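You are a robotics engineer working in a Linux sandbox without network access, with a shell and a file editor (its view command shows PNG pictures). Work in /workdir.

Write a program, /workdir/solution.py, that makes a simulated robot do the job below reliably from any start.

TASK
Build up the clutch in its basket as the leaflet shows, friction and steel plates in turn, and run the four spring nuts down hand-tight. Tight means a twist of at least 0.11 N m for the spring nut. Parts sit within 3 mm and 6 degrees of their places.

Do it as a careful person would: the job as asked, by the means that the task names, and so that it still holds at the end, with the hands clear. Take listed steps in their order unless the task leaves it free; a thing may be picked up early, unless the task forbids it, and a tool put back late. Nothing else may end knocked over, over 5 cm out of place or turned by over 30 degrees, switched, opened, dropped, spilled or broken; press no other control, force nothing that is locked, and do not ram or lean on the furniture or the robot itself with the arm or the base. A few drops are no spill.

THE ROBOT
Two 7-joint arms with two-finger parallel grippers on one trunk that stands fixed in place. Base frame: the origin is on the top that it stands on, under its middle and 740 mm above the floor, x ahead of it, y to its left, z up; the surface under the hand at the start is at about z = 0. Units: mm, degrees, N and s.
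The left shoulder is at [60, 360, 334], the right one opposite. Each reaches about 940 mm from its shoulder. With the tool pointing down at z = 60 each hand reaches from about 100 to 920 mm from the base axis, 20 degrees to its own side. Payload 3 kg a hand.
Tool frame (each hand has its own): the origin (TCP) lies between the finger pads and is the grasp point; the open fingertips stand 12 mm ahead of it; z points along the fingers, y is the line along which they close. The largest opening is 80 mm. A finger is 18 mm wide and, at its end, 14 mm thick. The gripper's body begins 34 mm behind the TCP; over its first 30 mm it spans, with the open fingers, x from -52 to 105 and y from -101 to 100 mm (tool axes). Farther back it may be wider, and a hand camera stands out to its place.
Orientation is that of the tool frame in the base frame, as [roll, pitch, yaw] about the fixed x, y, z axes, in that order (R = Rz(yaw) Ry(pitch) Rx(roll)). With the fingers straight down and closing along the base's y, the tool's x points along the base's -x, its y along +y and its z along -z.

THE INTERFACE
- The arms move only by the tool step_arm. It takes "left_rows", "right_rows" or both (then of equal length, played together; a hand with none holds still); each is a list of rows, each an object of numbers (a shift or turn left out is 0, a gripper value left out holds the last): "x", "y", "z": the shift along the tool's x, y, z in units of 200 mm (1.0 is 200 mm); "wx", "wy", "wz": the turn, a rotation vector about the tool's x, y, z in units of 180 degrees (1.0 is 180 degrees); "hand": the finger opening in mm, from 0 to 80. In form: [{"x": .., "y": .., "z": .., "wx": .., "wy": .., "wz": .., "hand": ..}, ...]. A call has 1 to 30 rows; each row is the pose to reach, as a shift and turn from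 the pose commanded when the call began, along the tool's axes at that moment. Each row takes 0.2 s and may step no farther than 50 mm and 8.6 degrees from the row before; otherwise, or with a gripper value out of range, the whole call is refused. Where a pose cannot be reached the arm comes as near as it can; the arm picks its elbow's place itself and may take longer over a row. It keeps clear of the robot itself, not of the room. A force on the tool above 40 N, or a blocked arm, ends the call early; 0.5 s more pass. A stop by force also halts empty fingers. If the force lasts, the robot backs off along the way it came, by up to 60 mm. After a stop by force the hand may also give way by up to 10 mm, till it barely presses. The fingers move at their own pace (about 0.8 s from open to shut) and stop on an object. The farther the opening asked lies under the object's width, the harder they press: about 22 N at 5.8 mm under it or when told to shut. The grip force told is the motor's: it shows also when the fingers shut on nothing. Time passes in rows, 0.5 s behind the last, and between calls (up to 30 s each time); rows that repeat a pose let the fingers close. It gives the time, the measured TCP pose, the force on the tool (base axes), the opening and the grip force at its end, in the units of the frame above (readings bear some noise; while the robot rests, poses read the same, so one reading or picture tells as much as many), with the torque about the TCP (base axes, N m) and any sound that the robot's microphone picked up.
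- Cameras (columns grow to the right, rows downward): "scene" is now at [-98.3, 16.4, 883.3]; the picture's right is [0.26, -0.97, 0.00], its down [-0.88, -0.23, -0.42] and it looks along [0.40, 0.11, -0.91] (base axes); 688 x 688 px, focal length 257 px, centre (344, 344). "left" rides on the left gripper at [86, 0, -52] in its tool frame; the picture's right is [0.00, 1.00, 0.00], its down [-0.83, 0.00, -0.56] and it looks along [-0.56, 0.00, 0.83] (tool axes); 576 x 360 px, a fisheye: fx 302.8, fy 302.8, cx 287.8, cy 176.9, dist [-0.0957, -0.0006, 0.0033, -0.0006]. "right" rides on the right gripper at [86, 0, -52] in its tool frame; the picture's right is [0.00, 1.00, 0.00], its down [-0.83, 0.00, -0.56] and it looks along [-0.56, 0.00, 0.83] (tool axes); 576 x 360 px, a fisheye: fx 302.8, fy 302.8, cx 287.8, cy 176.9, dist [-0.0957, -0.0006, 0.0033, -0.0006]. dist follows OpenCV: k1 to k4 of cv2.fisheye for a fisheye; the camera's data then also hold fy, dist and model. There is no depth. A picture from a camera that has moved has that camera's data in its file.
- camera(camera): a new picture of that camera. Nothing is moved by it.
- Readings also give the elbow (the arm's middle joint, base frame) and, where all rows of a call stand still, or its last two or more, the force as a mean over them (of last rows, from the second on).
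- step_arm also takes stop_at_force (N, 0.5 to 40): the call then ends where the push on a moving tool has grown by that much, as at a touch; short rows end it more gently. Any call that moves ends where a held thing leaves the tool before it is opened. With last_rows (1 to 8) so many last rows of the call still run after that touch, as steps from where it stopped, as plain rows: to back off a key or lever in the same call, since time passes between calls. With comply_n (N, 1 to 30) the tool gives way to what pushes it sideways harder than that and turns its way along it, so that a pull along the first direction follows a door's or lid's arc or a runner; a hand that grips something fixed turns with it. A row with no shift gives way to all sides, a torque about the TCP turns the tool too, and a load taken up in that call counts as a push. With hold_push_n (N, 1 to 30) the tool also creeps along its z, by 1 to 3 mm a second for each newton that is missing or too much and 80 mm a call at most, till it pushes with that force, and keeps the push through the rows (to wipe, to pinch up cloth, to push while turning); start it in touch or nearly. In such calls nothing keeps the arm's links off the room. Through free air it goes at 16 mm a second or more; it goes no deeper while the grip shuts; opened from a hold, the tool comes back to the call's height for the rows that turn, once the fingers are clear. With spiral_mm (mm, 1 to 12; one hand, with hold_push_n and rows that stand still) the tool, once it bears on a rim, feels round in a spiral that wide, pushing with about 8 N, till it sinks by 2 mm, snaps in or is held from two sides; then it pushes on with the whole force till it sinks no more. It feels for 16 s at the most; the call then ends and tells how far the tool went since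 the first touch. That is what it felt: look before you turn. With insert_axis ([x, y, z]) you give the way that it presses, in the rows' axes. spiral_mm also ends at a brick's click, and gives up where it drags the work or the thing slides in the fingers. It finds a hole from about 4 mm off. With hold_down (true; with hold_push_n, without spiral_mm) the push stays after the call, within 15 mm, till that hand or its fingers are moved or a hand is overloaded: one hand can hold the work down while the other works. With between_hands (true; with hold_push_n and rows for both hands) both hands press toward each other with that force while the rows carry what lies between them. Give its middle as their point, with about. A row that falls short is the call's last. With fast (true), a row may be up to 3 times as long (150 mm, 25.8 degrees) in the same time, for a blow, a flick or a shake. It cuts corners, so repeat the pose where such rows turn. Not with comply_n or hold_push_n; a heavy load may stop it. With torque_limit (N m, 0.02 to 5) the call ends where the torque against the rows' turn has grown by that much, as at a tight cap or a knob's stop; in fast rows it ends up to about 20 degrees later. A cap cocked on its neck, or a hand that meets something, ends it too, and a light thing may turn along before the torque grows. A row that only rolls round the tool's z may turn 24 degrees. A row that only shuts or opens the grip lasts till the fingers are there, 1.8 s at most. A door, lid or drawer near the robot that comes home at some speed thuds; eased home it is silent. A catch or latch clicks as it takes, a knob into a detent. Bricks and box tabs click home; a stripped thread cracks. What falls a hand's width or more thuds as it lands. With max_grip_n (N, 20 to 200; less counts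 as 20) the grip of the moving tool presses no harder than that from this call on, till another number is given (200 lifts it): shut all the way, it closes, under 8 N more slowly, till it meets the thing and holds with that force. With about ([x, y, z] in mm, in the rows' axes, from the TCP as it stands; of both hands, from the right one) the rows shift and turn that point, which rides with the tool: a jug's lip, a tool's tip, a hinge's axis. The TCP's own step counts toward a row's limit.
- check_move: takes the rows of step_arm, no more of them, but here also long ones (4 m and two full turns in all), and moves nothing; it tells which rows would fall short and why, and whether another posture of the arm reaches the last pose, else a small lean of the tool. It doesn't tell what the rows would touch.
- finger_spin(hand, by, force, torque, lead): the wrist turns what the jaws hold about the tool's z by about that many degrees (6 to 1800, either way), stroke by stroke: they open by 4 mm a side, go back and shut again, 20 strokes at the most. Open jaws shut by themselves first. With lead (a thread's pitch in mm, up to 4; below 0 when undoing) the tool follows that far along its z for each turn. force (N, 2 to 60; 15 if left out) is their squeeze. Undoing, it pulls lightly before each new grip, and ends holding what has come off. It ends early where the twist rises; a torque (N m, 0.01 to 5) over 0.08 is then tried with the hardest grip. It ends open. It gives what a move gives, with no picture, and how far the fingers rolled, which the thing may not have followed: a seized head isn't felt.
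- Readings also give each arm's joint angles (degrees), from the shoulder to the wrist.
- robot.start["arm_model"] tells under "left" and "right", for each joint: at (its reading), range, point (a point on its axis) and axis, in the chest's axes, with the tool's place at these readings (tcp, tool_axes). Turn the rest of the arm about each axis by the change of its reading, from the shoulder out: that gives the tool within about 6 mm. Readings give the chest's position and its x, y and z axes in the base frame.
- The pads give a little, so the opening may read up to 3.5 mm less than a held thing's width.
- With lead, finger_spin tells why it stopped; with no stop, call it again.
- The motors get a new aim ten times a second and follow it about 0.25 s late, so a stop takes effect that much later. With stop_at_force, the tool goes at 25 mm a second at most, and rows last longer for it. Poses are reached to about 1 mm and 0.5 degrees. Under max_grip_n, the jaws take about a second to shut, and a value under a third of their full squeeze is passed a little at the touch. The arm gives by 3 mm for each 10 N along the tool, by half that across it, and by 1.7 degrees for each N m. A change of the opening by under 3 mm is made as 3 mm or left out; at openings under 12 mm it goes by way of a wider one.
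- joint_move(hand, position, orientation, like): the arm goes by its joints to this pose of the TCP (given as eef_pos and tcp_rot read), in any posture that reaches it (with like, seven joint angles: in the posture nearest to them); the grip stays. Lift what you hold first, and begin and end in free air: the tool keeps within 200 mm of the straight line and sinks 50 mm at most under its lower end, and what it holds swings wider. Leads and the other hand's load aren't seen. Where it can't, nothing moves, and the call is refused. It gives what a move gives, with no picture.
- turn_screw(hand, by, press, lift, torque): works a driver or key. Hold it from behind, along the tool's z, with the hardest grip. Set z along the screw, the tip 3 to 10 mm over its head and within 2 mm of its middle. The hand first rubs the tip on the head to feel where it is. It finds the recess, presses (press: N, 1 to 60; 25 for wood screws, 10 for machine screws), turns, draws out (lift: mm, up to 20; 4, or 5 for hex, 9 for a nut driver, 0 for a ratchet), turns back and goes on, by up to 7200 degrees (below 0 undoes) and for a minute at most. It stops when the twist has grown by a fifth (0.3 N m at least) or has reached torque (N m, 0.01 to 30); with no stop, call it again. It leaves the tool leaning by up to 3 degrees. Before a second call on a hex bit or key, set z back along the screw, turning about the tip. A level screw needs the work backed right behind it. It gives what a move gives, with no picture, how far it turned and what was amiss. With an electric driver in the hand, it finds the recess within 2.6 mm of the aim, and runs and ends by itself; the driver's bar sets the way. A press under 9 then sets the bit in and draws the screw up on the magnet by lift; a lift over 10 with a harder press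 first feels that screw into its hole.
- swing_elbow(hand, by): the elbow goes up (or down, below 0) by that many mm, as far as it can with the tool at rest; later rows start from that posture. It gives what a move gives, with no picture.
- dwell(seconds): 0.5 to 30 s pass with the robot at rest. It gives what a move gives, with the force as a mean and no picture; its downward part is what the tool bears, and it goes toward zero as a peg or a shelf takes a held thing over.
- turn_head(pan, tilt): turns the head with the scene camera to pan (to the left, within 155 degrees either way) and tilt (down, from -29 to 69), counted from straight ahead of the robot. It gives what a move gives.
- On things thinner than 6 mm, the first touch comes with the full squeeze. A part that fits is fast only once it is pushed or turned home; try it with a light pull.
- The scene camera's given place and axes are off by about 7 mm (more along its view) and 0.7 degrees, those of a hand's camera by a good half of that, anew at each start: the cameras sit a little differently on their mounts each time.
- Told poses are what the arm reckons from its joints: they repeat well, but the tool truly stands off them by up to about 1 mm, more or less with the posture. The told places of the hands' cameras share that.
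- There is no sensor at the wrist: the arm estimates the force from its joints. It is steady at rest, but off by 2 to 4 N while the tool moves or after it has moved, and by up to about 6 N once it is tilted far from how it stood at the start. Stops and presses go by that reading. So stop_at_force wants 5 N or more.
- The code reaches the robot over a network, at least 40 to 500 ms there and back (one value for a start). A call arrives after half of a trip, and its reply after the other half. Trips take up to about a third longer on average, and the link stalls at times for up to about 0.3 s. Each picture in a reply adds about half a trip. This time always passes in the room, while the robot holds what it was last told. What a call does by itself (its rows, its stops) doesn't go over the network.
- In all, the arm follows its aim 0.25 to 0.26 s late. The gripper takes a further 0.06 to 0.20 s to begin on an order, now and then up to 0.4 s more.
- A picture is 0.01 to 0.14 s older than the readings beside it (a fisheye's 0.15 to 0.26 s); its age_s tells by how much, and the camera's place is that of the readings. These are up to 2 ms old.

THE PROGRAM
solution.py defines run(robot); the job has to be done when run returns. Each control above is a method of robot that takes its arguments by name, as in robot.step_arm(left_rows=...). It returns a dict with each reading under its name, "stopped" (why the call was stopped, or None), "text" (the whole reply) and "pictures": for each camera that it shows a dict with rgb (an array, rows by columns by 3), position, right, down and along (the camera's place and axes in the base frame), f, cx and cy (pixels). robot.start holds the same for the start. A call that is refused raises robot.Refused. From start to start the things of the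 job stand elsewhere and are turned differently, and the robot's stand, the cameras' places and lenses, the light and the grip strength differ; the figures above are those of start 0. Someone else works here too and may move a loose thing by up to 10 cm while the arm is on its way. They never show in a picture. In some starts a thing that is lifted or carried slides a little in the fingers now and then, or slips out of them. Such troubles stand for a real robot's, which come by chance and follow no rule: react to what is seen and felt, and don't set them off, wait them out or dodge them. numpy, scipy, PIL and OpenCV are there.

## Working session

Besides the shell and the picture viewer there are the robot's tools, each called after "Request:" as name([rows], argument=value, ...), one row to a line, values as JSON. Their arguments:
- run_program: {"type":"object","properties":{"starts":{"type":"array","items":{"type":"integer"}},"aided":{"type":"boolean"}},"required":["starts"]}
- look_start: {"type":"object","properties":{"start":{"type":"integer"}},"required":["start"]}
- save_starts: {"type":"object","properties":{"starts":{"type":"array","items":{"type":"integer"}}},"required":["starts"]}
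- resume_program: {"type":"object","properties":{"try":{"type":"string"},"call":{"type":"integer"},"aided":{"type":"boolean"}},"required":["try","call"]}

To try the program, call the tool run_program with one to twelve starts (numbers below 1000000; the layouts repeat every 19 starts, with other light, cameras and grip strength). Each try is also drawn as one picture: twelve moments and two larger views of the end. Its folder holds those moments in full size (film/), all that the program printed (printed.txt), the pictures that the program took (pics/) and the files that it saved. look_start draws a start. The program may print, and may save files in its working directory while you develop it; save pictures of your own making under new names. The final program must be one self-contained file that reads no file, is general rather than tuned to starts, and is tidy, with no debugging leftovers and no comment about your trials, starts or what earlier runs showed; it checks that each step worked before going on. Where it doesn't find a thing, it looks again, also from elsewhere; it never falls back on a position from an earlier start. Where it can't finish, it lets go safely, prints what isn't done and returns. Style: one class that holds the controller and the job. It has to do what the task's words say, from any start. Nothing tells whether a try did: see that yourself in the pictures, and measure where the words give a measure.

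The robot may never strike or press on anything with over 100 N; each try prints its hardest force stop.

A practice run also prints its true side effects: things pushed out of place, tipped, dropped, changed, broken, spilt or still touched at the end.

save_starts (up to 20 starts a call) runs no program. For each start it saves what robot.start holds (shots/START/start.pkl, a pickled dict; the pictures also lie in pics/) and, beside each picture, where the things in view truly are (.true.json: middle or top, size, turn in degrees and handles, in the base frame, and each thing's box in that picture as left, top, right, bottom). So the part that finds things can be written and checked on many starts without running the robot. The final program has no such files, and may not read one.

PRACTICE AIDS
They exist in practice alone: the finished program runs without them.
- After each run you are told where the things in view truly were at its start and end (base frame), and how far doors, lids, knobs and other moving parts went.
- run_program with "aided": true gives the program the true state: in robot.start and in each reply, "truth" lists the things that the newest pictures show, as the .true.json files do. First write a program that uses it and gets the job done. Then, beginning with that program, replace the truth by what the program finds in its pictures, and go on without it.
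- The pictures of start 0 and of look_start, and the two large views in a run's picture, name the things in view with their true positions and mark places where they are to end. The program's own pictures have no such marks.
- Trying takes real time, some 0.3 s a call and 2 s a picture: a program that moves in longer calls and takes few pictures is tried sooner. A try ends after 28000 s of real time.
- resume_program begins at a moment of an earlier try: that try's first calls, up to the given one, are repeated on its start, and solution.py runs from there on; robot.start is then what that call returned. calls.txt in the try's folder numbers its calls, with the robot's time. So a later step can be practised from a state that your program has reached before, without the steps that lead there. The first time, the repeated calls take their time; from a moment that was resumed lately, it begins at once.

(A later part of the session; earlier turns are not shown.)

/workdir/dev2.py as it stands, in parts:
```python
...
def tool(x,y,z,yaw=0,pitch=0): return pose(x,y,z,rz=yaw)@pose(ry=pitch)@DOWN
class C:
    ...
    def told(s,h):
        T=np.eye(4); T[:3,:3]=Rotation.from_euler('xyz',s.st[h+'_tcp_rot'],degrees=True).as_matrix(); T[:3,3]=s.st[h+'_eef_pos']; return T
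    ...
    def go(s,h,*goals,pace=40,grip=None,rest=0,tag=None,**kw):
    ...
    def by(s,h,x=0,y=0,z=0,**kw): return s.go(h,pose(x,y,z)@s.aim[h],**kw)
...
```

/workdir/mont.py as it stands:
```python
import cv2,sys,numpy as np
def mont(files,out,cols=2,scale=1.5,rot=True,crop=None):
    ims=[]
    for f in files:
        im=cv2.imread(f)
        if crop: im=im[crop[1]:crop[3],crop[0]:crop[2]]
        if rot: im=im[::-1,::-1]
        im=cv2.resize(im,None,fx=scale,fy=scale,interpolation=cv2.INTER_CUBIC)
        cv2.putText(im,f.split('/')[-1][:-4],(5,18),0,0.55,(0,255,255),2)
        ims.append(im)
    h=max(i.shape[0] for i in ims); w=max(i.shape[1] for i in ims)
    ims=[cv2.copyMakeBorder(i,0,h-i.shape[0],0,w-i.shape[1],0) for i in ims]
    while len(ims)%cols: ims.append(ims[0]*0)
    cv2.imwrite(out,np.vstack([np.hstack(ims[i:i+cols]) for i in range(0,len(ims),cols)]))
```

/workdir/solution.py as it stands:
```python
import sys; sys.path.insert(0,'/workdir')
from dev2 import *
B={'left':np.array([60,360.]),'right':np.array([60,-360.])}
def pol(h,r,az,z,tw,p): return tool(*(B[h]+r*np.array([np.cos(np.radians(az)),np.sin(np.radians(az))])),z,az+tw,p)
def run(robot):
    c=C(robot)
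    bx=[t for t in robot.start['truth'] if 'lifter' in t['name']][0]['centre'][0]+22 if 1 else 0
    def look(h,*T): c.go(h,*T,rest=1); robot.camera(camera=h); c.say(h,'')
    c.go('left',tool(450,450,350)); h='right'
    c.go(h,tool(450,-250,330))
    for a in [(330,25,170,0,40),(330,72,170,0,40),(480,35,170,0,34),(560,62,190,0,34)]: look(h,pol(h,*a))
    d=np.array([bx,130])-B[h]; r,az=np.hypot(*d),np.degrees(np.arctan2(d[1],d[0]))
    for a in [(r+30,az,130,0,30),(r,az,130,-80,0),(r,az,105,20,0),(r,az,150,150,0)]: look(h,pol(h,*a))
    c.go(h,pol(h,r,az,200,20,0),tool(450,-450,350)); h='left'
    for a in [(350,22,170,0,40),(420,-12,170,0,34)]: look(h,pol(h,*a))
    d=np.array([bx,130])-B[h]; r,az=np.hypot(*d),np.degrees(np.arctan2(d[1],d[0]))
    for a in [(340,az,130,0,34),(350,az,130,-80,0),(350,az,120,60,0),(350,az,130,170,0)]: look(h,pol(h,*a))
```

Request:
run_program(starts=[6,7,11,13,16,17], aided=true)

```text
start 6: the program ran to its end; ended at 57 s after 32 calls; force stops 0; side effects: none; picture: runs/014_start6/film.png
truly, at the start (base frame, mm): thrust washer middle [340.0, 5.0, 18.0], turned -90.0 degrees; clutch hub middle [233.0, 312.0, 39.0], turned 89.0 degrees; friction plate middle [460.0, 450.0, 18.0], turned -90.0 degrees; steel plate middle [460.0, -30.0, 17.0], turned -90.0 degrees; friction plate middle [460.0, 290.0, 18.0], turned -90.0 degrees; steel plate middle [460.0, -190.0, 17.0], turned -90.0 degrees; friction plate middle [460.0, 130.0, 18.0], turned -90.0 degrees; pressure plate middle [262.0, 510.0, 17.0], turned -35.0 degrees; lifter plate middle [260.0, -5.0, 14.0], turned -90.0 degrees; clutch spring middle [259.0, -241.0, 21.0], turned 167.0 degrees; clutch spring middle [296.0, -289.0, 21.0], turned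 102.0 degrees; clutch spring middle [131.0, -189.0, 12.0], turned -143.0 degrees; clutch spring middle [201.0, -203.0, 21.0], turned 161.0 degrees; release bearing middle [359.0, -68.0, 14.0], turned -27.0 degrees; push pin middle [338.0, -169.0, 18.0], turned -1.0 degrees; spring nut middle [181.0, -88.0, 8.0], turned 90.0 degrees
truly, at the end (base frame, mm): thrust washer middle [340.0, 5.0, 18.0], turned -90.0 degrees; clutch hub middle [233.0, 312.0, 39.0], turned 89.0 degrees; friction plate middle [460.0, 450.0, 18.0], turned -90.0 degrees; steel plate middle [460.0, -30.0, 17.0], turned -90.0 degrees; friction plate middle [460.0, 290.0, 18.0], turned -90.0 degrees; steel plate middle [460.0, -190.0, 17.0], turned -90.0 degrees; friction plate middle [460.0, 130.0, 18.0], turned -90.0 degrees; pressure plate middle [262.0, 510.0, 17.0], turned -35.0 degrees; lifter plate middle [260.0, -5.0, 14.0], turned -90.0 degrees; clutch spring middle [259.0, -241.0, 21.0], turned 167.0 degrees; clutch spring middle [296.0, -289.0, 21.0], turned 102.0 degrees; clutch spring middle [131.0, -189.0, 12.0], turned -143.0 degrees; clutch spring middle [201.0, -203.0, 21.0], turned 161.0 degrees; release bearing middle [359.0, -68.0, 14.0], turned -27.0 degrees; push pin middle [338.0, -169.0, 18.0], turned -1.0 degrees; spring nut middle [161.0, -112.0, 8.0], turned -161.0 degrees
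 t 6.0 [359.2, -220.5, 169.8] [-179.8, -40.0, -155.1] F [0.7, -0.9, -0.2] M [0.0, 0.0, 0.07] w 80.1 0.0  
 t 8.6 [161.5, -46.5, 169.7] [179.7, -40.0, -107.8] F [2.2, -0.5, -0.8] M [-0.04, -0.03, 0.01] w 80.1 0.1  
 t 11.3 [453.6, -85.0, 169.5] [179.9, -34.0, -145.0] F [0.4, 0.0, -0.6] M [0.03, 0.06, 0.14] w 80.1 0.0  
 t 13.9 [322.4, 134.5, 190.1] [179.9, -34.2, -117.7] F [0.8, -0.7, -1.2] M [0.18, 0.15, 0.05] w 80.1 0.1  
 t 15.5 [294.2, 157.0, 129.9] [-179.9, -30.0, -114.4] F [-0.1, -0.1, 0.1] M [-0.07, -0.07, 0.2] w 80.1 0.1  
 t 18.9 [281.8, 129.8, 130.1] [179.8, 0.1, 165.7] F [0.4, 0.3, 0.5] M [0.02, 0.03, 0.12] w 80.1 0.1  
 t 22.7 [282.1, 129.8, 104.5] [-179.9, 0.0, -94.5] F [-0.2, -0.2, -0.3] M [0.07, -0.13, 0.22] w 80.1 0.0  
 t 27.3 [282.0, 130.1, 149.6] [-179.8, 0.0, 35.8] F [-0.3, 0.2, -0.2] M [0.0, -0.04, 0.02] w 80.1 0.1  
 t 39.2 [383.9, 491.7, 170.2] [180.0, -40.1, -158.1] F [-1.5, 1.8, 0.4] M [-0.26, -0.27, 0.08] w 80.1 0.2  
 t 41.6 [470.1, 272.2, 170.3] [-179.7, -34.1, 167.7] F [-3.5, 0.9, 1.0] M [-0.24, -0.46, -0.14] w 80.1 0.1  
 t 44.0 [295.7, 115.3, 130.2] [-179.9, -33.8, 133.8] F [-3.9, -0.1, 3.0] M [-0.19, -0.36, -0.13] w 80.1 0.1  
 t 47.4 [302.4, 108.4, 130.2] [179.9, -0.2, 53.8] F [-1.2, -0.9, 2.5] M [0.01, -0.15, 0.09] w 80.1 0.0  
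 t 52.2 [302.1, 108.4, 120.6] [-179.9, 0.0, -166.2] F [-1.6, 0.4, 0.4] M [-0.18, -0.25, 0.06] w 80.1 0.1  
 t 56.3 [301.9, 108.1, 130.2] [179.8, -0.1, -56.1] F [-1.1, 0.1, 0.9] M [-0.12, -0.18, -0.08] w 80.1 0.0

start 7: the program ran to its end; ended at 64 s after 32 calls; force stops 0; side effects: none; picture: runs/014_start7/film.png
truly, at the start (base frame, mm): thrust washer middle [290.0, 5.0, 18.0], turned -90.0 degrees; clutch hub middle [232.0, 295.0, 39.0], turned -90.0 degrees; friction plate middle [410.0, 450.0, 18.0], turned -90.0 degrees; steel plate middle [410.0, -30.0, 17.0], turned -90.0 degrees; friction plate middle [410.0, 290.0, 18.0], turned -90.0 degrees; steel plate middle [410.0, -190.0, 17.0], turned -90.0 degrees; friction plate middle [410.0, 130.0, 18.0], turned -90.0 degrees; pressure plate middle [265.0, 451.0, 17.0], turned 0.0 degrees; lifter plate middle [210.0, -5.0, 14.0], turned -90.0 degrees; clutch spring middle [107.0, -97.0, 12.0], turned 65.0 degrees; clutch spring middle [199.0, -136.0, 21.0], turned -17.0 degrees; clutch spring middle [241.0, -167.0, 21.0], turned -136.0 degrees; clutch spring middle [140.0, -196.0, 12.0], turned -175.0 degrees; release bearing middle [293.0, -122.0, 14.0], turned -36.0 degrees; push pin middle [221.0, -67.0, 18.0], turned -166.0 degrees; spring nut middle [99.0, -171.0, 8.0], turned -146.0 degrees
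truly, at the end (base frame, mm): thrust washer middle [290.0, 5.0, 18.0], turned -90.0 degrees; clutch hub middle [232.0, 295.0, 39.0], turned -90.0 degrees; friction plate middle [410.0, 450.0, 18.0], turned -90.0 degrees; steel plate middle [410.0, -30.0, 17.0], turned -90.0 degrees; friction plate middle [410.0, 290.0, 18.0], turned -90.0 degrees; steel plate middle [410.0, -190.0, 17.0], turned -90.0 degrees; friction plate middle [410.0, 130.0, 18.0], turned -90.0 degrees; pressure plate middle [265.0, 451.0, 17.0], turned 0.0 degrees; lifter plate middle [210.0, -5.0, 14.0], turned -90.0 degrees; clutch spring middle [107.0, -97.0, 12.0], turned 65.0 degrees; clutch spring middle [199.0, -136.0, 21.0], turned -17.0 degrees; clutch spring middle [241.0, -167.0, 21.0], turned -136.0 degrees; clutch spring middle [140.0, -196.0, 12.0], turned -175.0 degrees; release bearing middle [293.0, -122.0, 14.0], turned -36.0 degrees; push pin middle [221.0, -67.0, 18.0], turned -166.0 degrees; spring nut middle [99.0, -171.0, 8.0], turned -146.0 degrees
 t 6.0 [359.2, -220.7, 170.0] [179.9, -40.3, -155.0] F [1.2, 1.0, 1.2] M [-0.18, 0.12, 0.15] w 80.0 0.0  
 t 9.1 [161.8, -45.9, 170.0] [180.0, -39.8, -107.9] F [0.8, 0.7, -0.3] M [-0.21, -0.07, 0.21] w 80.0 0.0  
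 t 12.4 [453.9, -85.2, 169.8] [-179.8, -33.9, -145.2] F [0.2, 1.3, 0.4] M [-0.3, 0.05, -0.01] w 80.0 0.1  
 t 15.7 [322.6, 134.1, 190.3] [179.9, -33.8, -117.9] F [0.5, 0.2, 0.5] M [0.08, 0.11, 0.08] w 80.0 0.1  
 t 18.0 [241.7, 158.1, 129.9] [-179.9, -29.9, -109.4] F [0.8, -0.2, 0.0] M [0.1, 0.24, 0.15] w 80.0 0.1  
 t 21.9 [232.5, 129.6, 130.4] [-179.9, -0.2, 170.7] F [0.1, 1.3, 0.3] M [-0.17, 0.11, 0.12] w 80.0 0.0  
 t 26.2 [232.0, 130.0, 104.7] [-179.8, 0.0, -89.3] F [0.4, 0.5, 0.3] M [0.08, 0.13, 0.1] w 80.0 0.0  
 t 31.3 [232.4, 129.9, 150.1] [-179.9, -0.1, 40.6] F [-0.7, -0.5, -0.9] M [-0.06, -0.01, -0.04] w 80.0 0.0  
 t 42.8 [384.1, 491.2, 170.8] [-179.7, -39.8, -158.2] F [1.7, 1.4, -1.0] M [0.04, 0.17, 0.01] w 80.0 0.1  
 t 45.7 [470.9, 272.6, 169.7] [-179.8, -34.0, 167.9] F [-0.3, -0.1, -0.3] M [0.28, 0.07, 0.0] w 80.0 0.0  
 t 49.0 [263.1, 87.6, 130.1] [-179.9, -34.2, 126.7] F [0.1, -2.4, -2.0] M [0.65, 0.25, -0.07] w 80.0 0.2  
 t 52.9 [269.8, 79.3, 130.1] [-179.9, -0.1, 46.8] F [0.6, -0.8, -1.5] M [0.16, 0.2, 0.07] w 80.0 0.0  
 t 58.2 [269.7, 80.0, 120.0] [179.9, -0.1, -173.0] F [0.8, -0.9, 0.4] M [0.25, 0.16, 0.0] w 80.0 0.1  
 t 62.9 [269.3, 79.0, 129.8] [-179.9, 0.1, -63.4] F [-0.2, -0.7, -0.9] M [0.13, 0.12, -0.07] w 80.0 0.0

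start 11: the program ran to its end; ended at 62 s after 32 calls; force stops 0; side effects: none; picture: runs/014_start11/film.png
truly, at the start (base frame, mm): thrust washer middle [340.0, 5.0, 18.0], turned -90.0 degrees; clutch hub middle [256.0, 296.0, 39.0], turned 45.0 degrees; friction plate middle [460.0, 450.0, 18.0], turned -90.0 degrees; steel plate middle [460.0, -30.0, 17.0], turned -90.0 degrees; friction plate middle [460.0, 290.0, 18.0], turned -90.0 degrees; steel plate middle [460.0, -190.0, 17.0], turned -90.0 degrees; friction plate middle [460.0, 130.0, 18.0], turned -90.0 degrees; pressure plate middle [252.0, 491.0, 17.0], turned 149.0 degrees; lifter plate middle [260.0, -5.0, 14.0], turned -90.0 degrees; clutch spring middle [247.0, -130.0, 21.0], turned 149.0 degrees; clutch spring middle [214.0, -315.0, 9.0], turned 1.0 degrees; clutch spring middle [179.0, -175.0, 9.0], turned -90.0 degrees; clutch spring middle [258.0, -306.0, 12.0], turned -140.0 degrees; release bearing middle [351.0, -127.0, 14.0], turned 149.0 degrees; push pin middle [353.0, -71.0, 18.0], turned 178.0 degrees; spring nut middle [304.0, -307.0, 8.0], turned -179.0 degrees
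truly, at the end (base frame, mm): thrust washer middle [340.0, 5.0, 18.0], turned -90.0 degrees; clutch hub middle [256.0, 296.0, 39.0], turned 45.0 degrees; friction plate middle [460.0, 450.0, 18.0], turned -90.0 degrees; steel plate middle [460.0, -30.0, 17.0], turned -90.0 degrees; friction plate middle [460.0, 290.0, 18.0], turned -90.0 degrees; steel plate middle [460.0, -190.0, 17.0], turned -90.0 degrees; friction plate middle [460.0, 130.0, 18.0], turned -90.0 degrees; pressure plate middle [252.0, 491.0, 17.0], turned 149.0 degrees; lifter plate middle [260.0, -5.0, 14.0], turned -90.0 degrees; clutch spring middle [247.0, -130.0, 21.0], turned 149.0 degrees; clutch spring middle [214.0, -315.0, 9.0], turned 1.0 degrees; clutch spring middle [179.0, -175.0, 9.0], turned -90.0 degrees; clutch spring middle [258.0, -306.0, 12.0], turned -140.0 degrees; release bearing middle [351.0, -127.0, 14.0], turned 149.0 degrees; push pin middle [353.0, -71.0, 18.0], turned 178.0 degrees; spring nut middle [304.0, -307.0, 8.0], turned -179.0 degrees
 t 7.3 [359.2, -220.8, 169.9] [-179.8, -40.1, -155.1] F [0.6, 0.1, 2.0] M [0.05, -0.03, 0.06] w 79.9 0.2  
 t 10.2 [161.1, -46.3, 170.5] [-179.8, -40.1, -108.2] F [0.2, -1.6, 1.4] M [0.24, 0.03, 0.08] w 79.9 0.1  
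 t 13.3 [453.1, -85.1, 169.6] [179.9, -34.1, -144.9] F [0.9, -2.3, 1.8] M [0.31, -0.03, -0.13] w 79.9 0.0  
 t 16.2 [321.7, 134.4, 189.8] [-179.8, -34.0, -118.0] F [-0.2, 0.1, 2.3] M [0.11, -0.11, 0.21] w 79.9 0.1  
 t 18.1 [294.1, 156.8, 130.0] [-180.0, -30.1, -114.4] F [0.1, -0.5, 2.2] M [0.16, 0.07, 0.09] w 79.9 0.1  
 t 21.8 [281.7, 129.3, 130.5] [179.9, -0.1, 165.8] F [0.5, -1.9, 1.6] M [0.2, 0.16, 0.0] w 79.9 0.1  
 t 25.9 [282.0, 129.9, 104.9] [-179.9, 0.0, -94.3] F [1.2, -2.4, 2.2] M [0.3, 0.1, 0.05] w 79.9 0.1  
 t 30.8 [282.1, 129.6, 150.5] [-179.8, 0.1, 35.8] F [-0.2, 0.3, 2.5] M [0.02, 0.04, 0.04] w 79.9 0.1  
 t 42.5 [384.9, 490.9, 169.9] [-179.9, -40.1, -158.1] F [1.4, -0.8, 2.3] M [0.04, -0.09, -0.09] w 79.9 0.0  
 t 45.2 [470.3, 272.7, 170.2] [179.9, -34.2, 168.2] F [1.2, -0.2, 0.2] M [-0.07, 0.0, -0.04] w 79.9 0.0  
 t 47.9 [295.7, 115.2, 130.3] [179.8, -34.2, 134.1] F [1.8, -0.2, -0.9] M [0.15, 0.15, -0.01] w 79.9 0.1  
 t 51.6 [302.7, 108.5, 130.3] [179.8, 0.0, 53.9] F [-0.2, -0.7, -0.7] M [0.13, 0.02, -0.04] w 79.9 0.1  
 t 56.7 [302.6, 108.5, 120.6] [-180.0, 0.1, -165.9] F [0.6, -1.8, -0.7] M [0.36, 0.01, -0.1] w 79.9 0.1  
 t 61.1 [302.5, 107.7, 130.3] [-180.0, -0.2, -56.0] F [-0.3, 0.1, 0.3] M [-0.02, -0.14, -0.02] w 79.9 0.1

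start 13: the program ran to its end; ended at 52 s after 32 calls; force stops 0; side effects: none; picture: runs/014_start13/film.png
truly, at the start (base frame, mm): thrust washer middle [340.0, 5.0, 18.0], turned -90.0 degrees; clutch hub middle [282.0, 295.0, 39.0], turned -90.0 degrees; friction plate middle [460.0, 450.0, 18.0], turned -90.0 degrees; steel plate middle [460.0, -30.0, 17.0], turned -90.0 degrees; friction plate middle [460.0, 290.0, 18.0], turned -90.0 degrees; steel plate middle [460.0, -190.0, 17.0], turned -90.0 degrees; friction plate middle [460.0, 130.0, 18.0], turned -90.0 degrees; pressure plate middle [226.0, 439.0, 17.0], turned -26.0 degrees; lifter plate middle [260.0, -5.0, 14.0], turned -90.0 degrees; clutch spring middle [302.0, -105.0, 21.0], turned 54.0 degrees; clutch spring middle [238.0, -263.0, 21.0], turned -142.0 degrees; clutch spring middle [142.0, -275.0, 12.0], turned -77.0 degrees; clutch spring middle [231.0, -106.0, 21.0], turned 119.0 degrees; release bearing middle [348.0, -68.0, 14.0], turned -91.0 degrees; push pin middle [351.0, -174.0, 18.0], turned 52.0 degrees; spring nut middle [60.0, -188.0, 8.0], turned 122.0 degrees
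truly, at the end (base frame, mm): thrust washer middle [340.0, 5.0, 18.0], turned -90.0 degrees; clutch hub middle [282.0, 295.0, 39.0], turned -90.0 degrees; friction plate middle [460.0, 450.0, 18.0], turned -90.0 degrees; steel plate middle [460.0, -30.0, 17.0], turned -90.0 degrees; friction plate middle [460.0, 290.0, 18.0], turned -90.0 degrees; steel plate middle [460.0, -190.0, 17.0], turned -90.0 degrees; friction plate middle [460.0, 130.0, 18.0], turned -90.0 degrees; pressure plate middle [226.0, 439.0, 17.0], turned -26.0 degrees; lifter plate middle [260.0, -5.0, 14.0], turned -90.0 degrees; clutch spring middle [302.0, -105.0, 21.0], turned 54.0 degrees; clutch spring middle [238.0, -263.0, 21.0], turned -142.0 degrees; clutch spring middle [142.0, -275.0, 12.0], turned -77.0 degrees; clutch spring middle [231.0, -106.0, 21.0], turned 119.0 degrees; release bearing middle [348.0, -68.0, 14.0], turned -91.0 degrees; push pin middle [351.0, -174.0, 18.0], turned 52.0 degrees; spring nut middle [60.0, -188.0, 8.0], turned 122.0 degrees
 t 5.9 [358.6, -220.1, 170.4] [179.9, -40.0, -154.8] F [-0.3, 0.1, 0.7] M [0.09, -0.29, -0.11] w 80.1 0.1  
 t 8.2 [161.4, -46.1, 169.7] [-179.8, -40.0, -108.1] F [0.5, -0.3, 0.5] M [0.16, -0.03, -0.05] w 80.1 0.1  
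 t 10.6 [453.6, -84.9, 169.6] [179.9, -34.1, -145.0] F [0.4, -0.8, 1.0] M [0.19, -0.19, 0.0] w 80.1 0.0  
 t 12.9 [323.1, 134.2, 189.8] [-179.8, -34.0, -118.1] F [-0.1, 0.7, 0.6] M [-0.04, -0.03, -0.1] w 80.1 0.0  
 t 14.3 [293.5, 157.9, 130.5] [180.0, -29.8, -114.4] F [0.7, 0.2, 1.0] M [0.1, 0.0, -0.04] w 80.1 0.1  
 t 17.4 [281.9, 130.3, 130.7] [179.7, -0.1, 165.8] F [0.5, 2.0, 1.4] M [-0.03, -0.02, -0.1] w 80.1 0.0  
 t 21.0 [282.2, 130.4, 105.1] [-179.8, -0.1, -94.5] F [0.4, 0.5, 0.1] M [0.08, 0.08, -0.13] w 80.1 0.0  
 t 25.3 [282.0, 130.0, 149.8] [-179.9, -0.2, 35.6] F [1.1, 0.6, -0.5] M [-0.13, 0.08, -0.08] w 80.1 0.1  
 t 36.1 [385.0, 491.3, 170.0] [-179.9, -39.9, -158.0] F [2.0, -0.8, -0.4] M [0.11, 0.06, -0.16] w 80.1 0.1  
 t 38.3 [470.6, 272.0, 170.4] [-179.9, -34.2, 167.8] F [0.8, -2.1, -0.5] M [0.21, 0.09, -0.06] w 80.1 0.2  
 t 40.4 [295.8, 115.9, 130.2] [179.9, -34.2, 134.0] F [1.2, -1.2, 0.7] M [0.19, 0.02, 0.0] w 80.1 0.0  
 t 43.5 [303.5, 108.4, 130.6] [180.0, -0.3, 53.9] F [-0.2, 0.6, 0.2] M [-0.02, -0.02, 0.01] w 80.1 0.2  
 t 48.0 [302.8, 108.2, 119.8] [180.0, -0.1, -165.9] F [-1.2, 0.1, 0.3] M [0.15, -0.16, 0.06] w 80.1 0.1  
 t 51.8 [303.0, 107.7, 130.1] [180.0, -0.2, -56.1] F [-0.7, 0.0, 0.6] M [0.1, -0.02, -0.03] w 80.1 0.1

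start 16: the program ran to its end; ended at 51 s after 32 calls; force stops 0; side effects: none; picture: runs/014_start16/film.png
truly, at the start (base frame, mm): thrust washer middle [340.0, 5.0, 18.0], turned -90.0 degrees; clutch hub middle [275.0, 283.0, 39.0], turned 16.0 degrees; friction plate middle [460.0, 450.0, 18.0], turned -90.0 degrees; steel plate middle [460.0, -30.0, 17.0], turned -90.0 degrees; friction plate middle [460.0, 290.0, 18.0], turned -90.0 degrees; steel plate middle [460.0, -190.0, 17.0], turned -90.0 degrees; friction plate middle [460.0, 130.0, 18.0], turned -90.0 degrees; pressure plate middle [207.0, 433.0, 17.0], turned 100.0 degrees; lifter plate middle [260.0, -5.0, 14.0], turned -90.0 degrees; clutch spring middle [203.0, -149.0, 21.0], turned 98.0 degrees; clutch spring middle [130.0, -223.0, 12.0], turned 32.0 degrees; clutch spring middle [143.0, -269.0, 12.0], turned 144.0 degrees; clutch spring middle [261.0, -226.0, 21.0], turned 71.0 degrees; release bearing middle [339.0, -40.0, 14.0], turned 92.0 degrees; push pin middle [352.0, -114.0, 18.0], turned 163.0 degrees; spring nut middle [283.0, -98.0, 17.0], turned 163.0 degrees
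truly, at the end (base frame, mm): thrust washer middle [340.0, 5.0, 18.0], turned -90.0 degrees; clutch hub middle [275.0, 283.0, 39.0], turned 16.0 degrees; friction plate middle [460.0, 450.0, 18.0], turned -90.0 degrees; steel plate middle [460.0, -30.0, 17.0], turned -90.0 degrees; friction plate middle [460.0, 290.0, 18.0], turned -90.0 degrees; steel plate middle [460.0, -190.0, 17.0], turned -90.0 degrees; friction plate middle [460.0, 130.0, 18.0], turned -90.0 degrees; pressure plate middle [207.0, 433.0, 17.0], turned 100.0 degrees; lifter plate middle [260.0, -5.0, 14.0], turned -90.0 degrees; clutch spring middle [203.0, -149.0, 21.0], turned 98.0 degrees; clutch spring middle [130.0, -223.0, 12.0], turned 32.0 degrees; clutch spring middle [143.0, -269.0, 12.0], turned 144.0 degrees; clutch spring middle [261.0, -226.0, 21.0], turned 71.0 degrees; release bearing middle [339.0, -40.0, 14.0], turned 92.0 degrees; push pin middle [352.0, -114.0, 18.0], turned 163.0 degrees; spring nut middle [283.0, -98.0, 17.0], turned 163.0 degrees
 t 5.9 [359.0, -220.8, 170.0] [-179.8, -40.1, -155.2] F [-3.7, 2.7, 0.1] M [0.08, -0.36, 0.33] w 79.9 0.1  
 t 8.2 [162.0, -46.4, 170.2] [-179.8, -40.0, -108.4] F [-2.5, 2.4, -0.4] M [-0.05, -0.22, 0.1] w 79.9 0.1  
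 t 10.7 [454.3, -85.2, 169.8] [-179.9, -33.9, -145.2] F [-2.2, 2.2, 0.1] M [-0.11, -0.18, 0.13] w 79.9 0.0  
 t 13.0 [323.3, 134.3, 189.5] [-179.7, -34.0, -118.1] F [-4.2, 1.3, -0.5] M [-0.01, -0.36, 0.2] w 79.9 0.0  
 t 14.4 [294.2, 157.6, 129.9] [-180.0, -30.1, -114.4] F [-1.4, 1.2, -0.2] M [0.01, -0.09, -0.1] w 79.9 0.1  
 t 17.5 [282.3, 129.7, 130.7] [179.8, -0.3, 165.6] F [-0.5, 1.3, 1.0] M [0.02, 0.01, -0.17] w 79.9 0.0  
 t 21.0 [282.4, 130.1, 104.6] [-180.0, 0.1, -94.4] F [-1.4, 0.7, -0.1] M [-0.09, -0.21, 0.01] w 79.9 0.0  
 t 25.3 [282.5, 129.6, 149.6] [179.7, -0.2, 35.7] F [-3.2, 0.4, -0.3] M [0.12, -0.28, -0.08] w 79.9 0.0  
 t 35.3 [383.6, 491.1, 169.7] [180.0, -40.1, -158.1] F [2.2, -0.3, 0.3] M [-0.14, 0.08, 0.06] w 79.9 0.0  
 t 37.4 [470.7, 272.4, 170.0] [179.9, -34.2, 168.0] F [1.0, 0.1, -1.0] M [-0.19, 0.11, 0.16] w 79.9 0.0  
 t 39.5 [294.9, 115.3, 129.6] [179.9, -33.8, 133.9] F [1.1, -1.3, 0.4] M [-0.18, 0.27, 0.27] w 79.9 0.0  
 t 42.6 [303.4, 107.7, 130.1] [-179.8, -0.1, 54.0] F [-0.4, 0.2, 0.9] M [-0.03, 0.02, 0.18] w 79.9 0.1  
 t 47.1 [302.7, 108.2, 119.7] [-179.9, 0.1, -166.0] F [-0.7, -0.3, -1.1] M [-0.14, -0.09, 0.15] w 79.9 0.1  
 t 51.0 [302.7, 107.8, 129.5] [179.9, -0.2, -56.2] F [0.7, -1.4, -0.7] M [0.1, 0.21, 0.16] w 79.9 0.0

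start 17: the program ran to its end; ended at 52 s after 32 calls; force stops 0; side effects: none; picture: runs/014_start17/film.png
truly, at the start (base frame, mm): thrust washer middle [340.0, 5.0, 18.0], turned -90.0 degrees; clutch hub middle [282.0, 295.0, 39.0], turned -90.0 degrees; friction plate middle [460.0, 450.0, 18.0], turned -90.0 degrees; steel plate middle [460.0, -30.0, 17.0], turned -90.0 degrees; friction plate middle [460.0, 290.0, 18.0], turned -90.0 degrees; steel plate middle [460.0, -190.0, 17.0], turned -90.0 degrees; friction plate middle [460.0, 130.0, 18.0], turned -90.0 degrees; pressure plate middle [226.0, 464.0, 17.0], turned 10.0 degrees; lifter plate middle [260.0, -5.0, 14.0], turned -90.0 degrees; clutch spring middle [223.0, -209.0, 21.0], turned -59.0 degrees; clutch spring middle [164.0, -222.0, 12.0], turned 166.0 degrees; clutch spring middle [224.0, -310.0, 9.0], turned 0.0 degrees; clutch spring middle [291.0, -311.0, 9.0], turned 1.0 degrees; release bearing middle [373.0, -135.0, 14.0], turned 44.0 degrees; push pin middle [364.0, -229.0, 18.0], turned -79.0 degrees; spring nut middle [237.0, -153.0, 17.0], turned -9.0 degrees
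truly, at the end (base frame, mm): thrust washer middle [340.0, 5.0, 18.0], turned -90.0 degrees; clutch hub middle [282.0, 295.0, 39.0], turned -90.0 degrees; friction plate middle [460.0, 450.0, 18.0], turned -90.0 degrees; steel plate middle [460.0, -30.0, 17.0], turned -90.0 degrees; friction plate middle [460.0, 290.0, 18.0], turned -90.0 degrees; steel plate middle [460.0, -190.0, 17.0], turned -90.0 degrees; friction plate middle [460.0, 130.0, 18.0], turned -90.0 degrees; pressure plate middle [226.0, 464.0, 17.0], turned 10.0 degrees; lifter plate middle [260.0, -5.0, 14.0], turned -90.0 degrees; clutch spring middle [223.0, -209.0, 21.0], turned -59.0 degrees; clutch spring middle [164.0, -222.0, 12.0], turned 166.0 degrees; clutch spring middle [224.0, -310.0, 9.0], turned 0.0 degrees; clutch spring middle [291.0, -311.0, 9.0], turned 1.0 degrees; release bearing middle [373.0, -135.0, 14.0], turned 44.0 degrees; push pin middle [364.0, -229.0, 18.0], turned -79.0 degrees; spring nut middle [237.0, -153.0, 17.0], turned -9.0 degrees
 t 6.1 [358.5, -220.7, 169.8] [-179.8, -40.1, -155.0] F [-1.6, 2.1, -1.0] M [-0.13, -0.21, 0.35] w 80.0 0.1  
 t 8.3 [161.2, -46.9, 170.1] [-179.8, -40.1, -108.1] F [-2.3, 2.3, 2.0] M [0.15, -0.36, 0.13] w 80.0 0.1  
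 t 10.8 [452.9, -85.8, 170.0] [179.7, -34.1, -145.0] F [-1.7, 0.8, 2.2] M [0.22, -0.41, 0.03] w 80.0 0.0  
 t 13.1 [321.8, 134.3, 190.3] [-179.8, -34.1, -118.1] F [-1.9, 1.5, 0.6] M [0.05, -0.16, 0.19] w 80.0 0.0  
 t 14.3 [294.5, 157.1, 129.8] [-179.9, -30.1, -114.5] F [-1.7, 2.3, 1.6] M [0.12, -0.41, 0.14] w 80.0 0.1  
 t 17.4 [281.7, 129.2, 130.2] [-180.0, -0.3, 165.6] F [0.3, 0.3, 0.7] M [-0.01, -0.07, -0.05] w 80.0 0.0  
 t 20.9 [281.6, 129.8, 105.2] [-179.9, 0.0, -94.2] F [-0.6, 3.0, 2.6] M [-0.33, -0.13, 0.23] w 80.0 0.0  
 t 25.1 [281.7, 129.8, 150.2] [-180.0, -0.2, 35.8] F [-1.2, 3.2, 0.4] M [-0.38, -0.22, 0.04] w 80.0 0.1  
 t 35.8 [384.7, 490.6, 170.3] [179.9, -40.1, -158.1] F [3.2, -3.1, 0.5] M [0.27, 0.2, -0.3] w 80.0 0.1  
 t 38.0 [470.9, 272.2, 169.8] [-179.9, -33.9, 167.8] F [0.8, -0.7, 0.4] M [0.08, 0.09, -0.09] w 80.0 0.0  
 t 40.1 [296.1, 114.9, 130.4] [180.0, -33.9, 133.8] F [1.2, 0.9, -0.7] M [-0.12, 0.09, 0.04] w 80.0 0.1  
 t 43.2 [302.9, 108.5, 129.7] [180.0, -0.2, 54.0] F [1.8, 0.0, -0.6] M [-0.13, 0.15, 0.0] w 80.0 0.1  
 t 47.7 [302.9, 108.7, 120.4] [-179.9, 0.2, -166.2] F [2.1, -2.3, 0.4] M [0.19, 0.22, 0.01] w 80.0 0.2  
 t 51.5 [302.8, 107.9, 130.0] [180.0, -0.1, -56.4] F [0.5, -0.4, -2.3] M [-0.1, 0.02, 0.17] w 80.0 0.2
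```

```bash
cd /workdir; ls runs; for d in runs/01[4-9]*; do ls -l --time-style=full-iso $d/solution.py $d/printed.txt | cut -c30-90; done; cat runs/015*/printed.txt | cut -c1-60,130-300
```

```text
002_start0
003_start0
004_start0
005_start0
006_start0
007_start0
008_start0
009_start0
010_start0
011_start0
012_start0
013_start0
014_start11
014_start13
014_start16
014_start17
014_start6
014_start7
 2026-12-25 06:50:02.224594199 +0000 runs/014_start11/printed
 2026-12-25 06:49:04.012956265 +0000 runs/014_start11/solutio
 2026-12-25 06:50:13.316594667 +0000 runs/014_start13/printed
 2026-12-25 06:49:21.705272350 +0000 runs/014_start13/solutio
 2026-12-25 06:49:54.380593868 +0000 runs/014_start16/printed
 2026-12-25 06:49:03.004618334 +0000 runs/014_start16/solutio
 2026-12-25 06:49:58.080594025 +0000 runs/014_start17/printed
 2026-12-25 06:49:04.148886542 +0000 runs/014_start17/solutio
 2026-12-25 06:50:15.336594752 +0000 runs/014_start6/printed.
 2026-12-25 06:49:21.329527171 +0000 runs/014_start6/solution
 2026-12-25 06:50:02.633981844 +0000 runs/014_start7/printed.
 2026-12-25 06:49:04.011274804 +0000 runs/014_start7/solutioncat: 'runs/015*/printed.txt': No such file or directory
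```

```bash
cd /workdir; python -c "
from mont import *
import glob
F=[]
for s in (6,7,11,13,16,17):
    F+=sorted(glob.glob('runs/014_start%d/pics/*_right.png'%s))[1:3]
mont(F,'v/a.png',3,1.1)"
```

```text
(no output)
```

View /workdir/v/a.png

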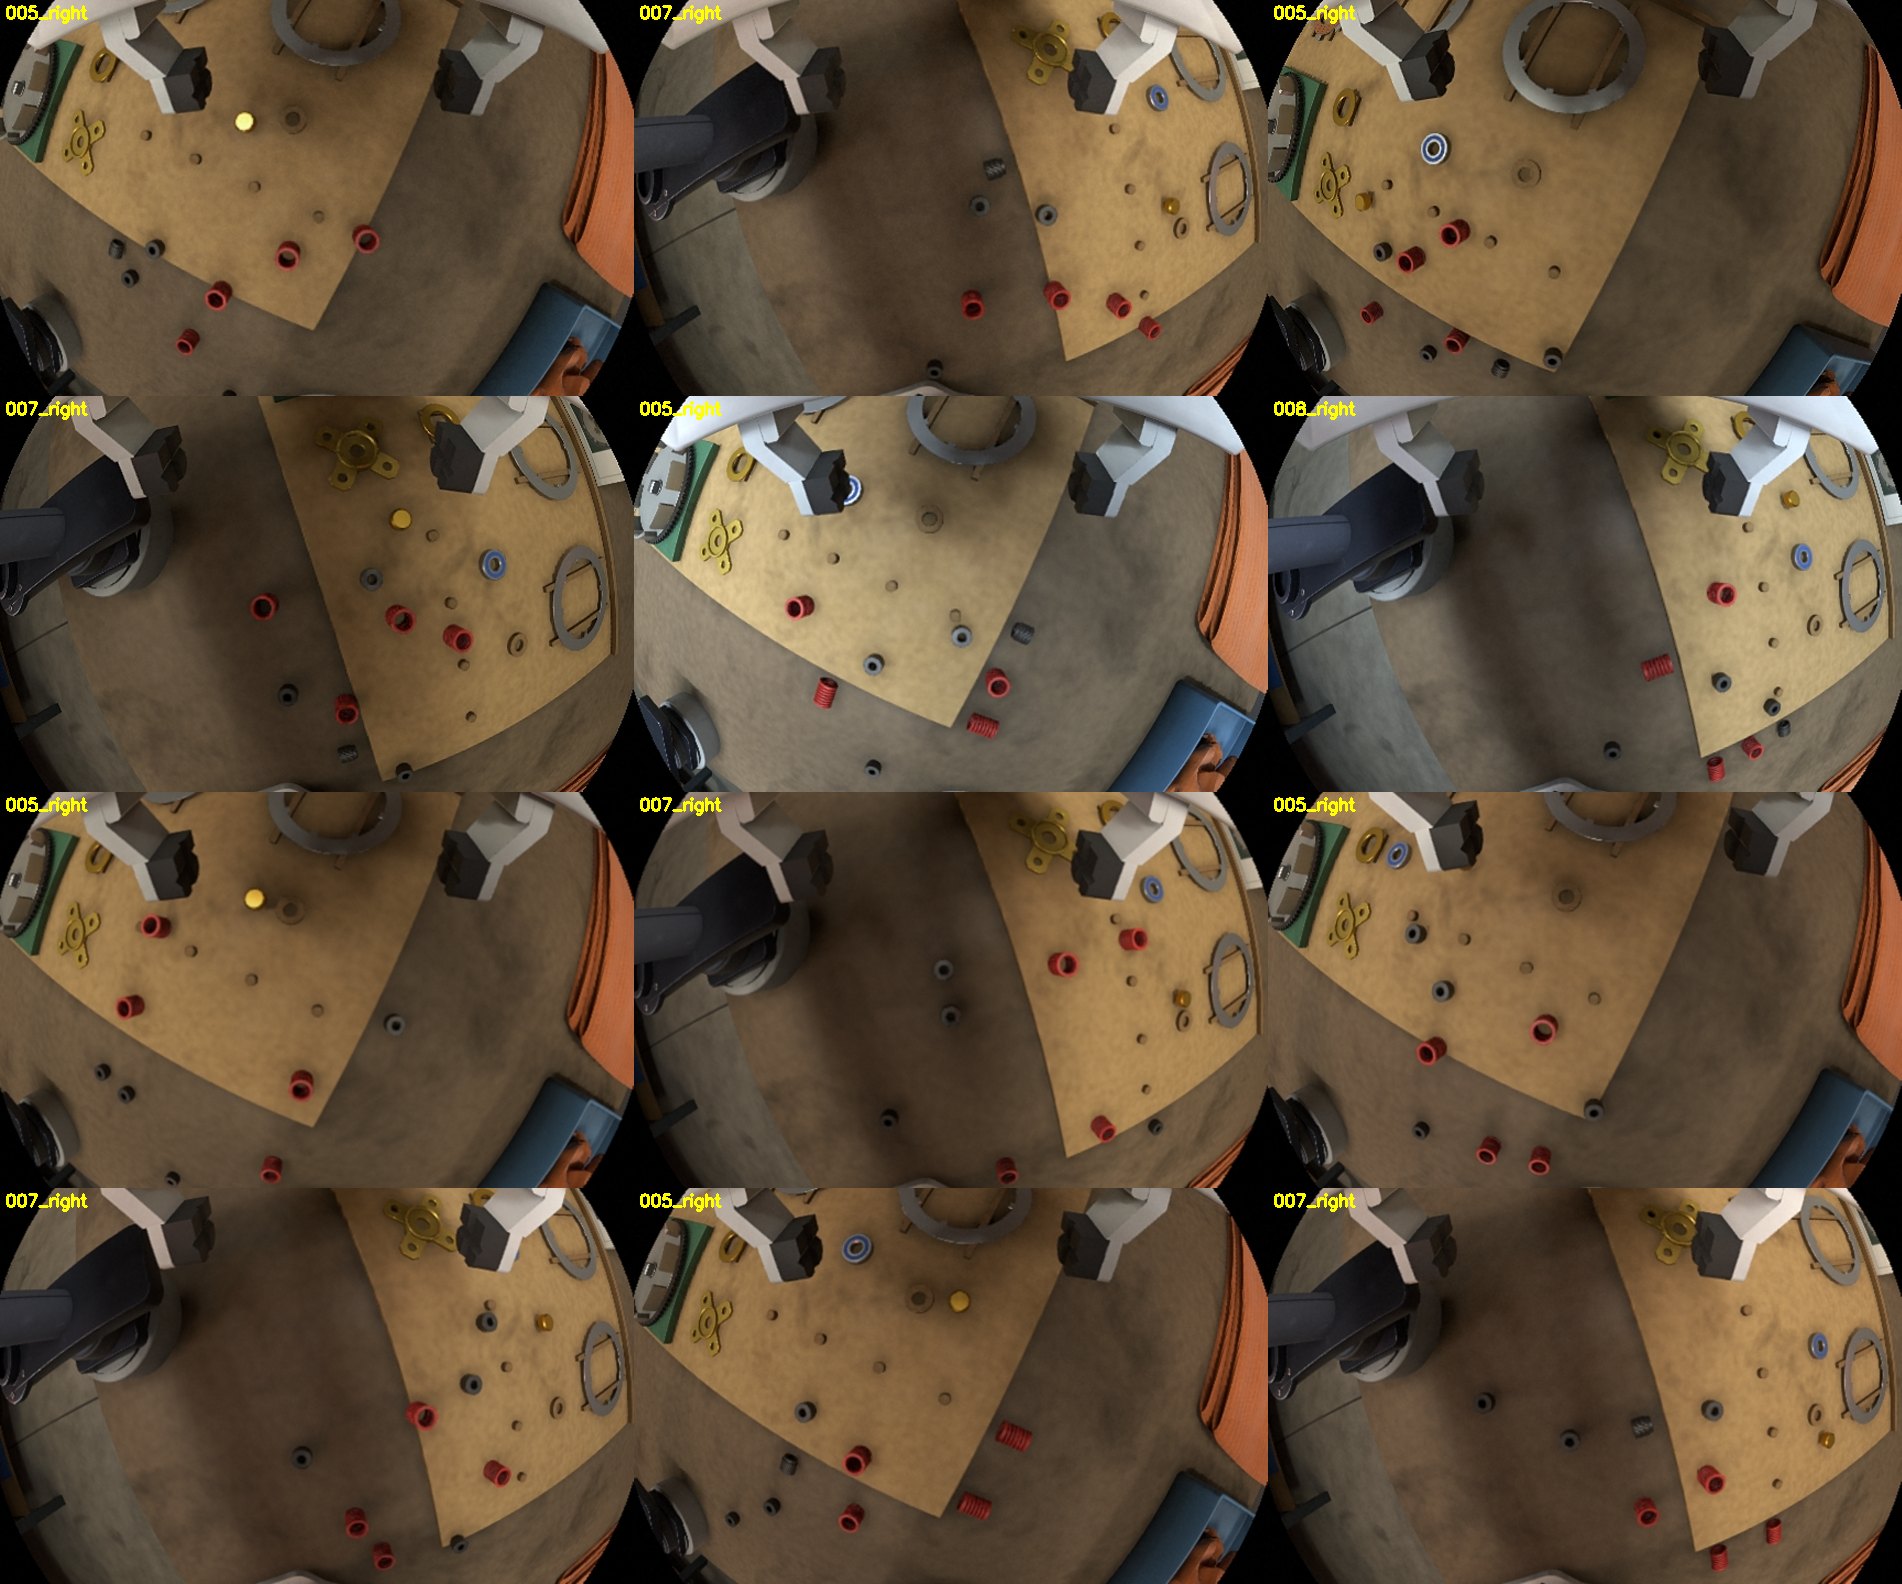

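```bash
cd /workdir; python - <<'EOF'
import cv2,glob,numpy as np
def crop(f,X,Y,col,row,s=22):
    x,y=(X-col*634)/1.1,(Y-row*396)/1.1; im=cv2.imread(f)[::-1,::-1]; c=cv2.getRectSubPix(np.ascontiguousarray(im),(2*s,2*s),(x,y)).astype(np.float32)
    c=np.clip(c/np.percentile(c,97),0,1)*255; return cv2.resize(c.astype(np.uint8),(400,400),interpolation=cv2.INTER_CUBIC)
g=lambda s,i:sorted(glob.glob('runs/014_start%d/pics/*_right.png'%s))[i]
a=[crop(g(6,2),995,168,1,0),crop(g(7,2),347,753,0,1),crop(g(11,1),1022,633,1,1),crop(g(17,2),1641,1426,2,3)]
f=sorted(glob.glob('runs/009_start0/pics/*_left.png'))[-1]; im=cv2.imread(f)[::-1,::-1]
b=cv2.resize(im[40:190,138:438],(800,400),interpolation=cv2.INTER_CUBIC)
L=sorted(glob.glob('runs/002_start0/pics/*_left.png'))
c=cv2.resize(cv2.imread(L[1])[::-1,::-1],(640,400))
cv2.imwrite('v/a.png',np.vstack([np.hstack(a),np.hstack([b,c,np.zeros((400,160,3),np.uint8)])]))
EOF
```

```text
(no output)
```

View /workdir/v/a.png

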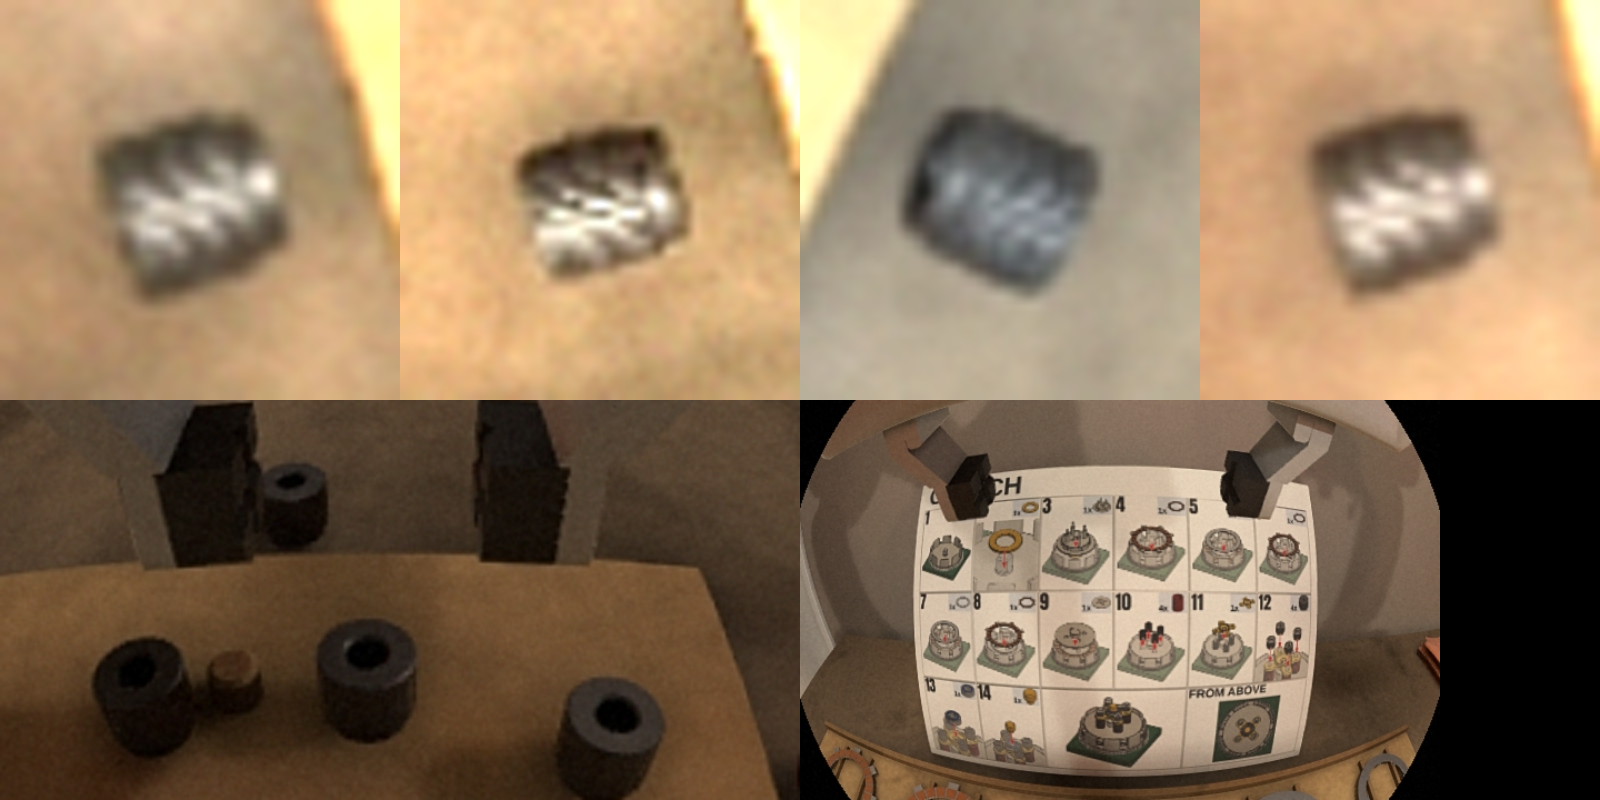

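```bash
cd /workdir; cat > solution.py <<'EOF'
import sys; sys.path.insert(0,'/workdir')
from dev2 import *
def run(robot):
    c=C(robot); out=[]
    def look(): c.by('left',rest=1); robot.camera(camera='left'); out.append(c.told('right'))
    c.go('right',tool(420,-150,330,0),grip=40); c.go('left',tool(420,80,260,90,0),tool(420,70,230,90,85)); look()
    c.go('right',tool(420,-150,330,90)); look()
    c.go('right',tool(420,-150,330,-90,0),tool(420,-100,300,-90,80)); c.go('left',tool(420,100,230,90,100)); look()
    pickle.dump(out,open('o.pkl','wb'))
EOF
```

```text
(no output)
```

Request:
run_program(starts=[0])

```text
start 0: the program ran to its end; ended at 24 s after 12 calls; force stops 0; side effects: none; picture: runs/015_start0/film.png
truly, at the start (base frame, mm): thrust washer middle [340.0, 5.0, 18.0], turned -90.0 degrees; clutch hub middle [282.0, 323.0, 39.0], turned 170.0 degrees; friction plate middle [460.0, 450.0, 18.0], turned -90.0 degrees; steel plate middle [460.0, -30.0, 17.0], turned -90.0 degrees; friction plate middle [460.0, 290.0, 18.0], turned -90.0 degrees; steel plate middle [460.0, -190.0, 17.0], turned -90.0 degrees; friction plate middle [460.0, 130.0, 18.0], turned -90.0 degrees; pressure plate middle [318.0, 498.0, 17.0], turned 87.0 degrees; lifter plate middle [260.0, -5.0, 14.0], turned -90.0 degrees; clutch spring middle [203.0, -92.0, 21.0], turned -116.0 degrees; clutch spring middle [102.0, -231.0, 12.0], turned -36.0 degrees; clutch spring middle [178.0, -234.0, 9.0], turned 90.0 degrees; clutch spring middle [105.0, -126.0, 12.0], turned -68.0 degrees; release bearing middle [321.0, -99.0, 14.0], turned -180.0 degrees; push pin middle [352.0, -55.0, 18.0], turned -16.0 degrees; spring nut middle [309.0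, -243.0, 17.0], turned -23.0 degrees
truly, at the end (base frame, mm): thrust washer middle [340.0, 5.0, 18.0], turned -90.0 degrees; clutch hub middle [282.0, 323.0, 39.0], turned 170.0 degrees; friction plate middle [460.0, 450.0, 18.0], turned -90.0 degrees; steel plate middle [460.0, -30.0, 17.0], turned -90.0 degrees; friction plate middle [460.0, 290.0, 18.0], turned -90.0 degrees; steel plate middle [460.0, -190.0, 17.0], turned -90.0 degrees; friction plate middle [460.0, 130.0, 18.0], turned -90.0 degrees; pressure plate middle [318.0, 498.0, 17.0], turned 87.0 degrees; lifter plate middle [260.0, -5.0, 14.0], turned -90.0 degrees; clutch spring middle [203.0, -92.0, 21.0], turned -116.0 degrees; clutch spring middle [102.0, -231.0, 12.0], turned -36.0 degrees; clutch spring middle [178.0, -234.0, 9.0], turned 90.0 degrees; clutch spring middle [105.0, -126.0, 12.0], turned -68.0 degrees; release bearing middle [321.0, -99.0, 14.0], turned -180.0 degrees; push pin middle [352.0, -55.0, 18.0], turned -16.0 degrees; spring nut middle [309.0, -243.0, 17.0], turned -23.0 degrees
```

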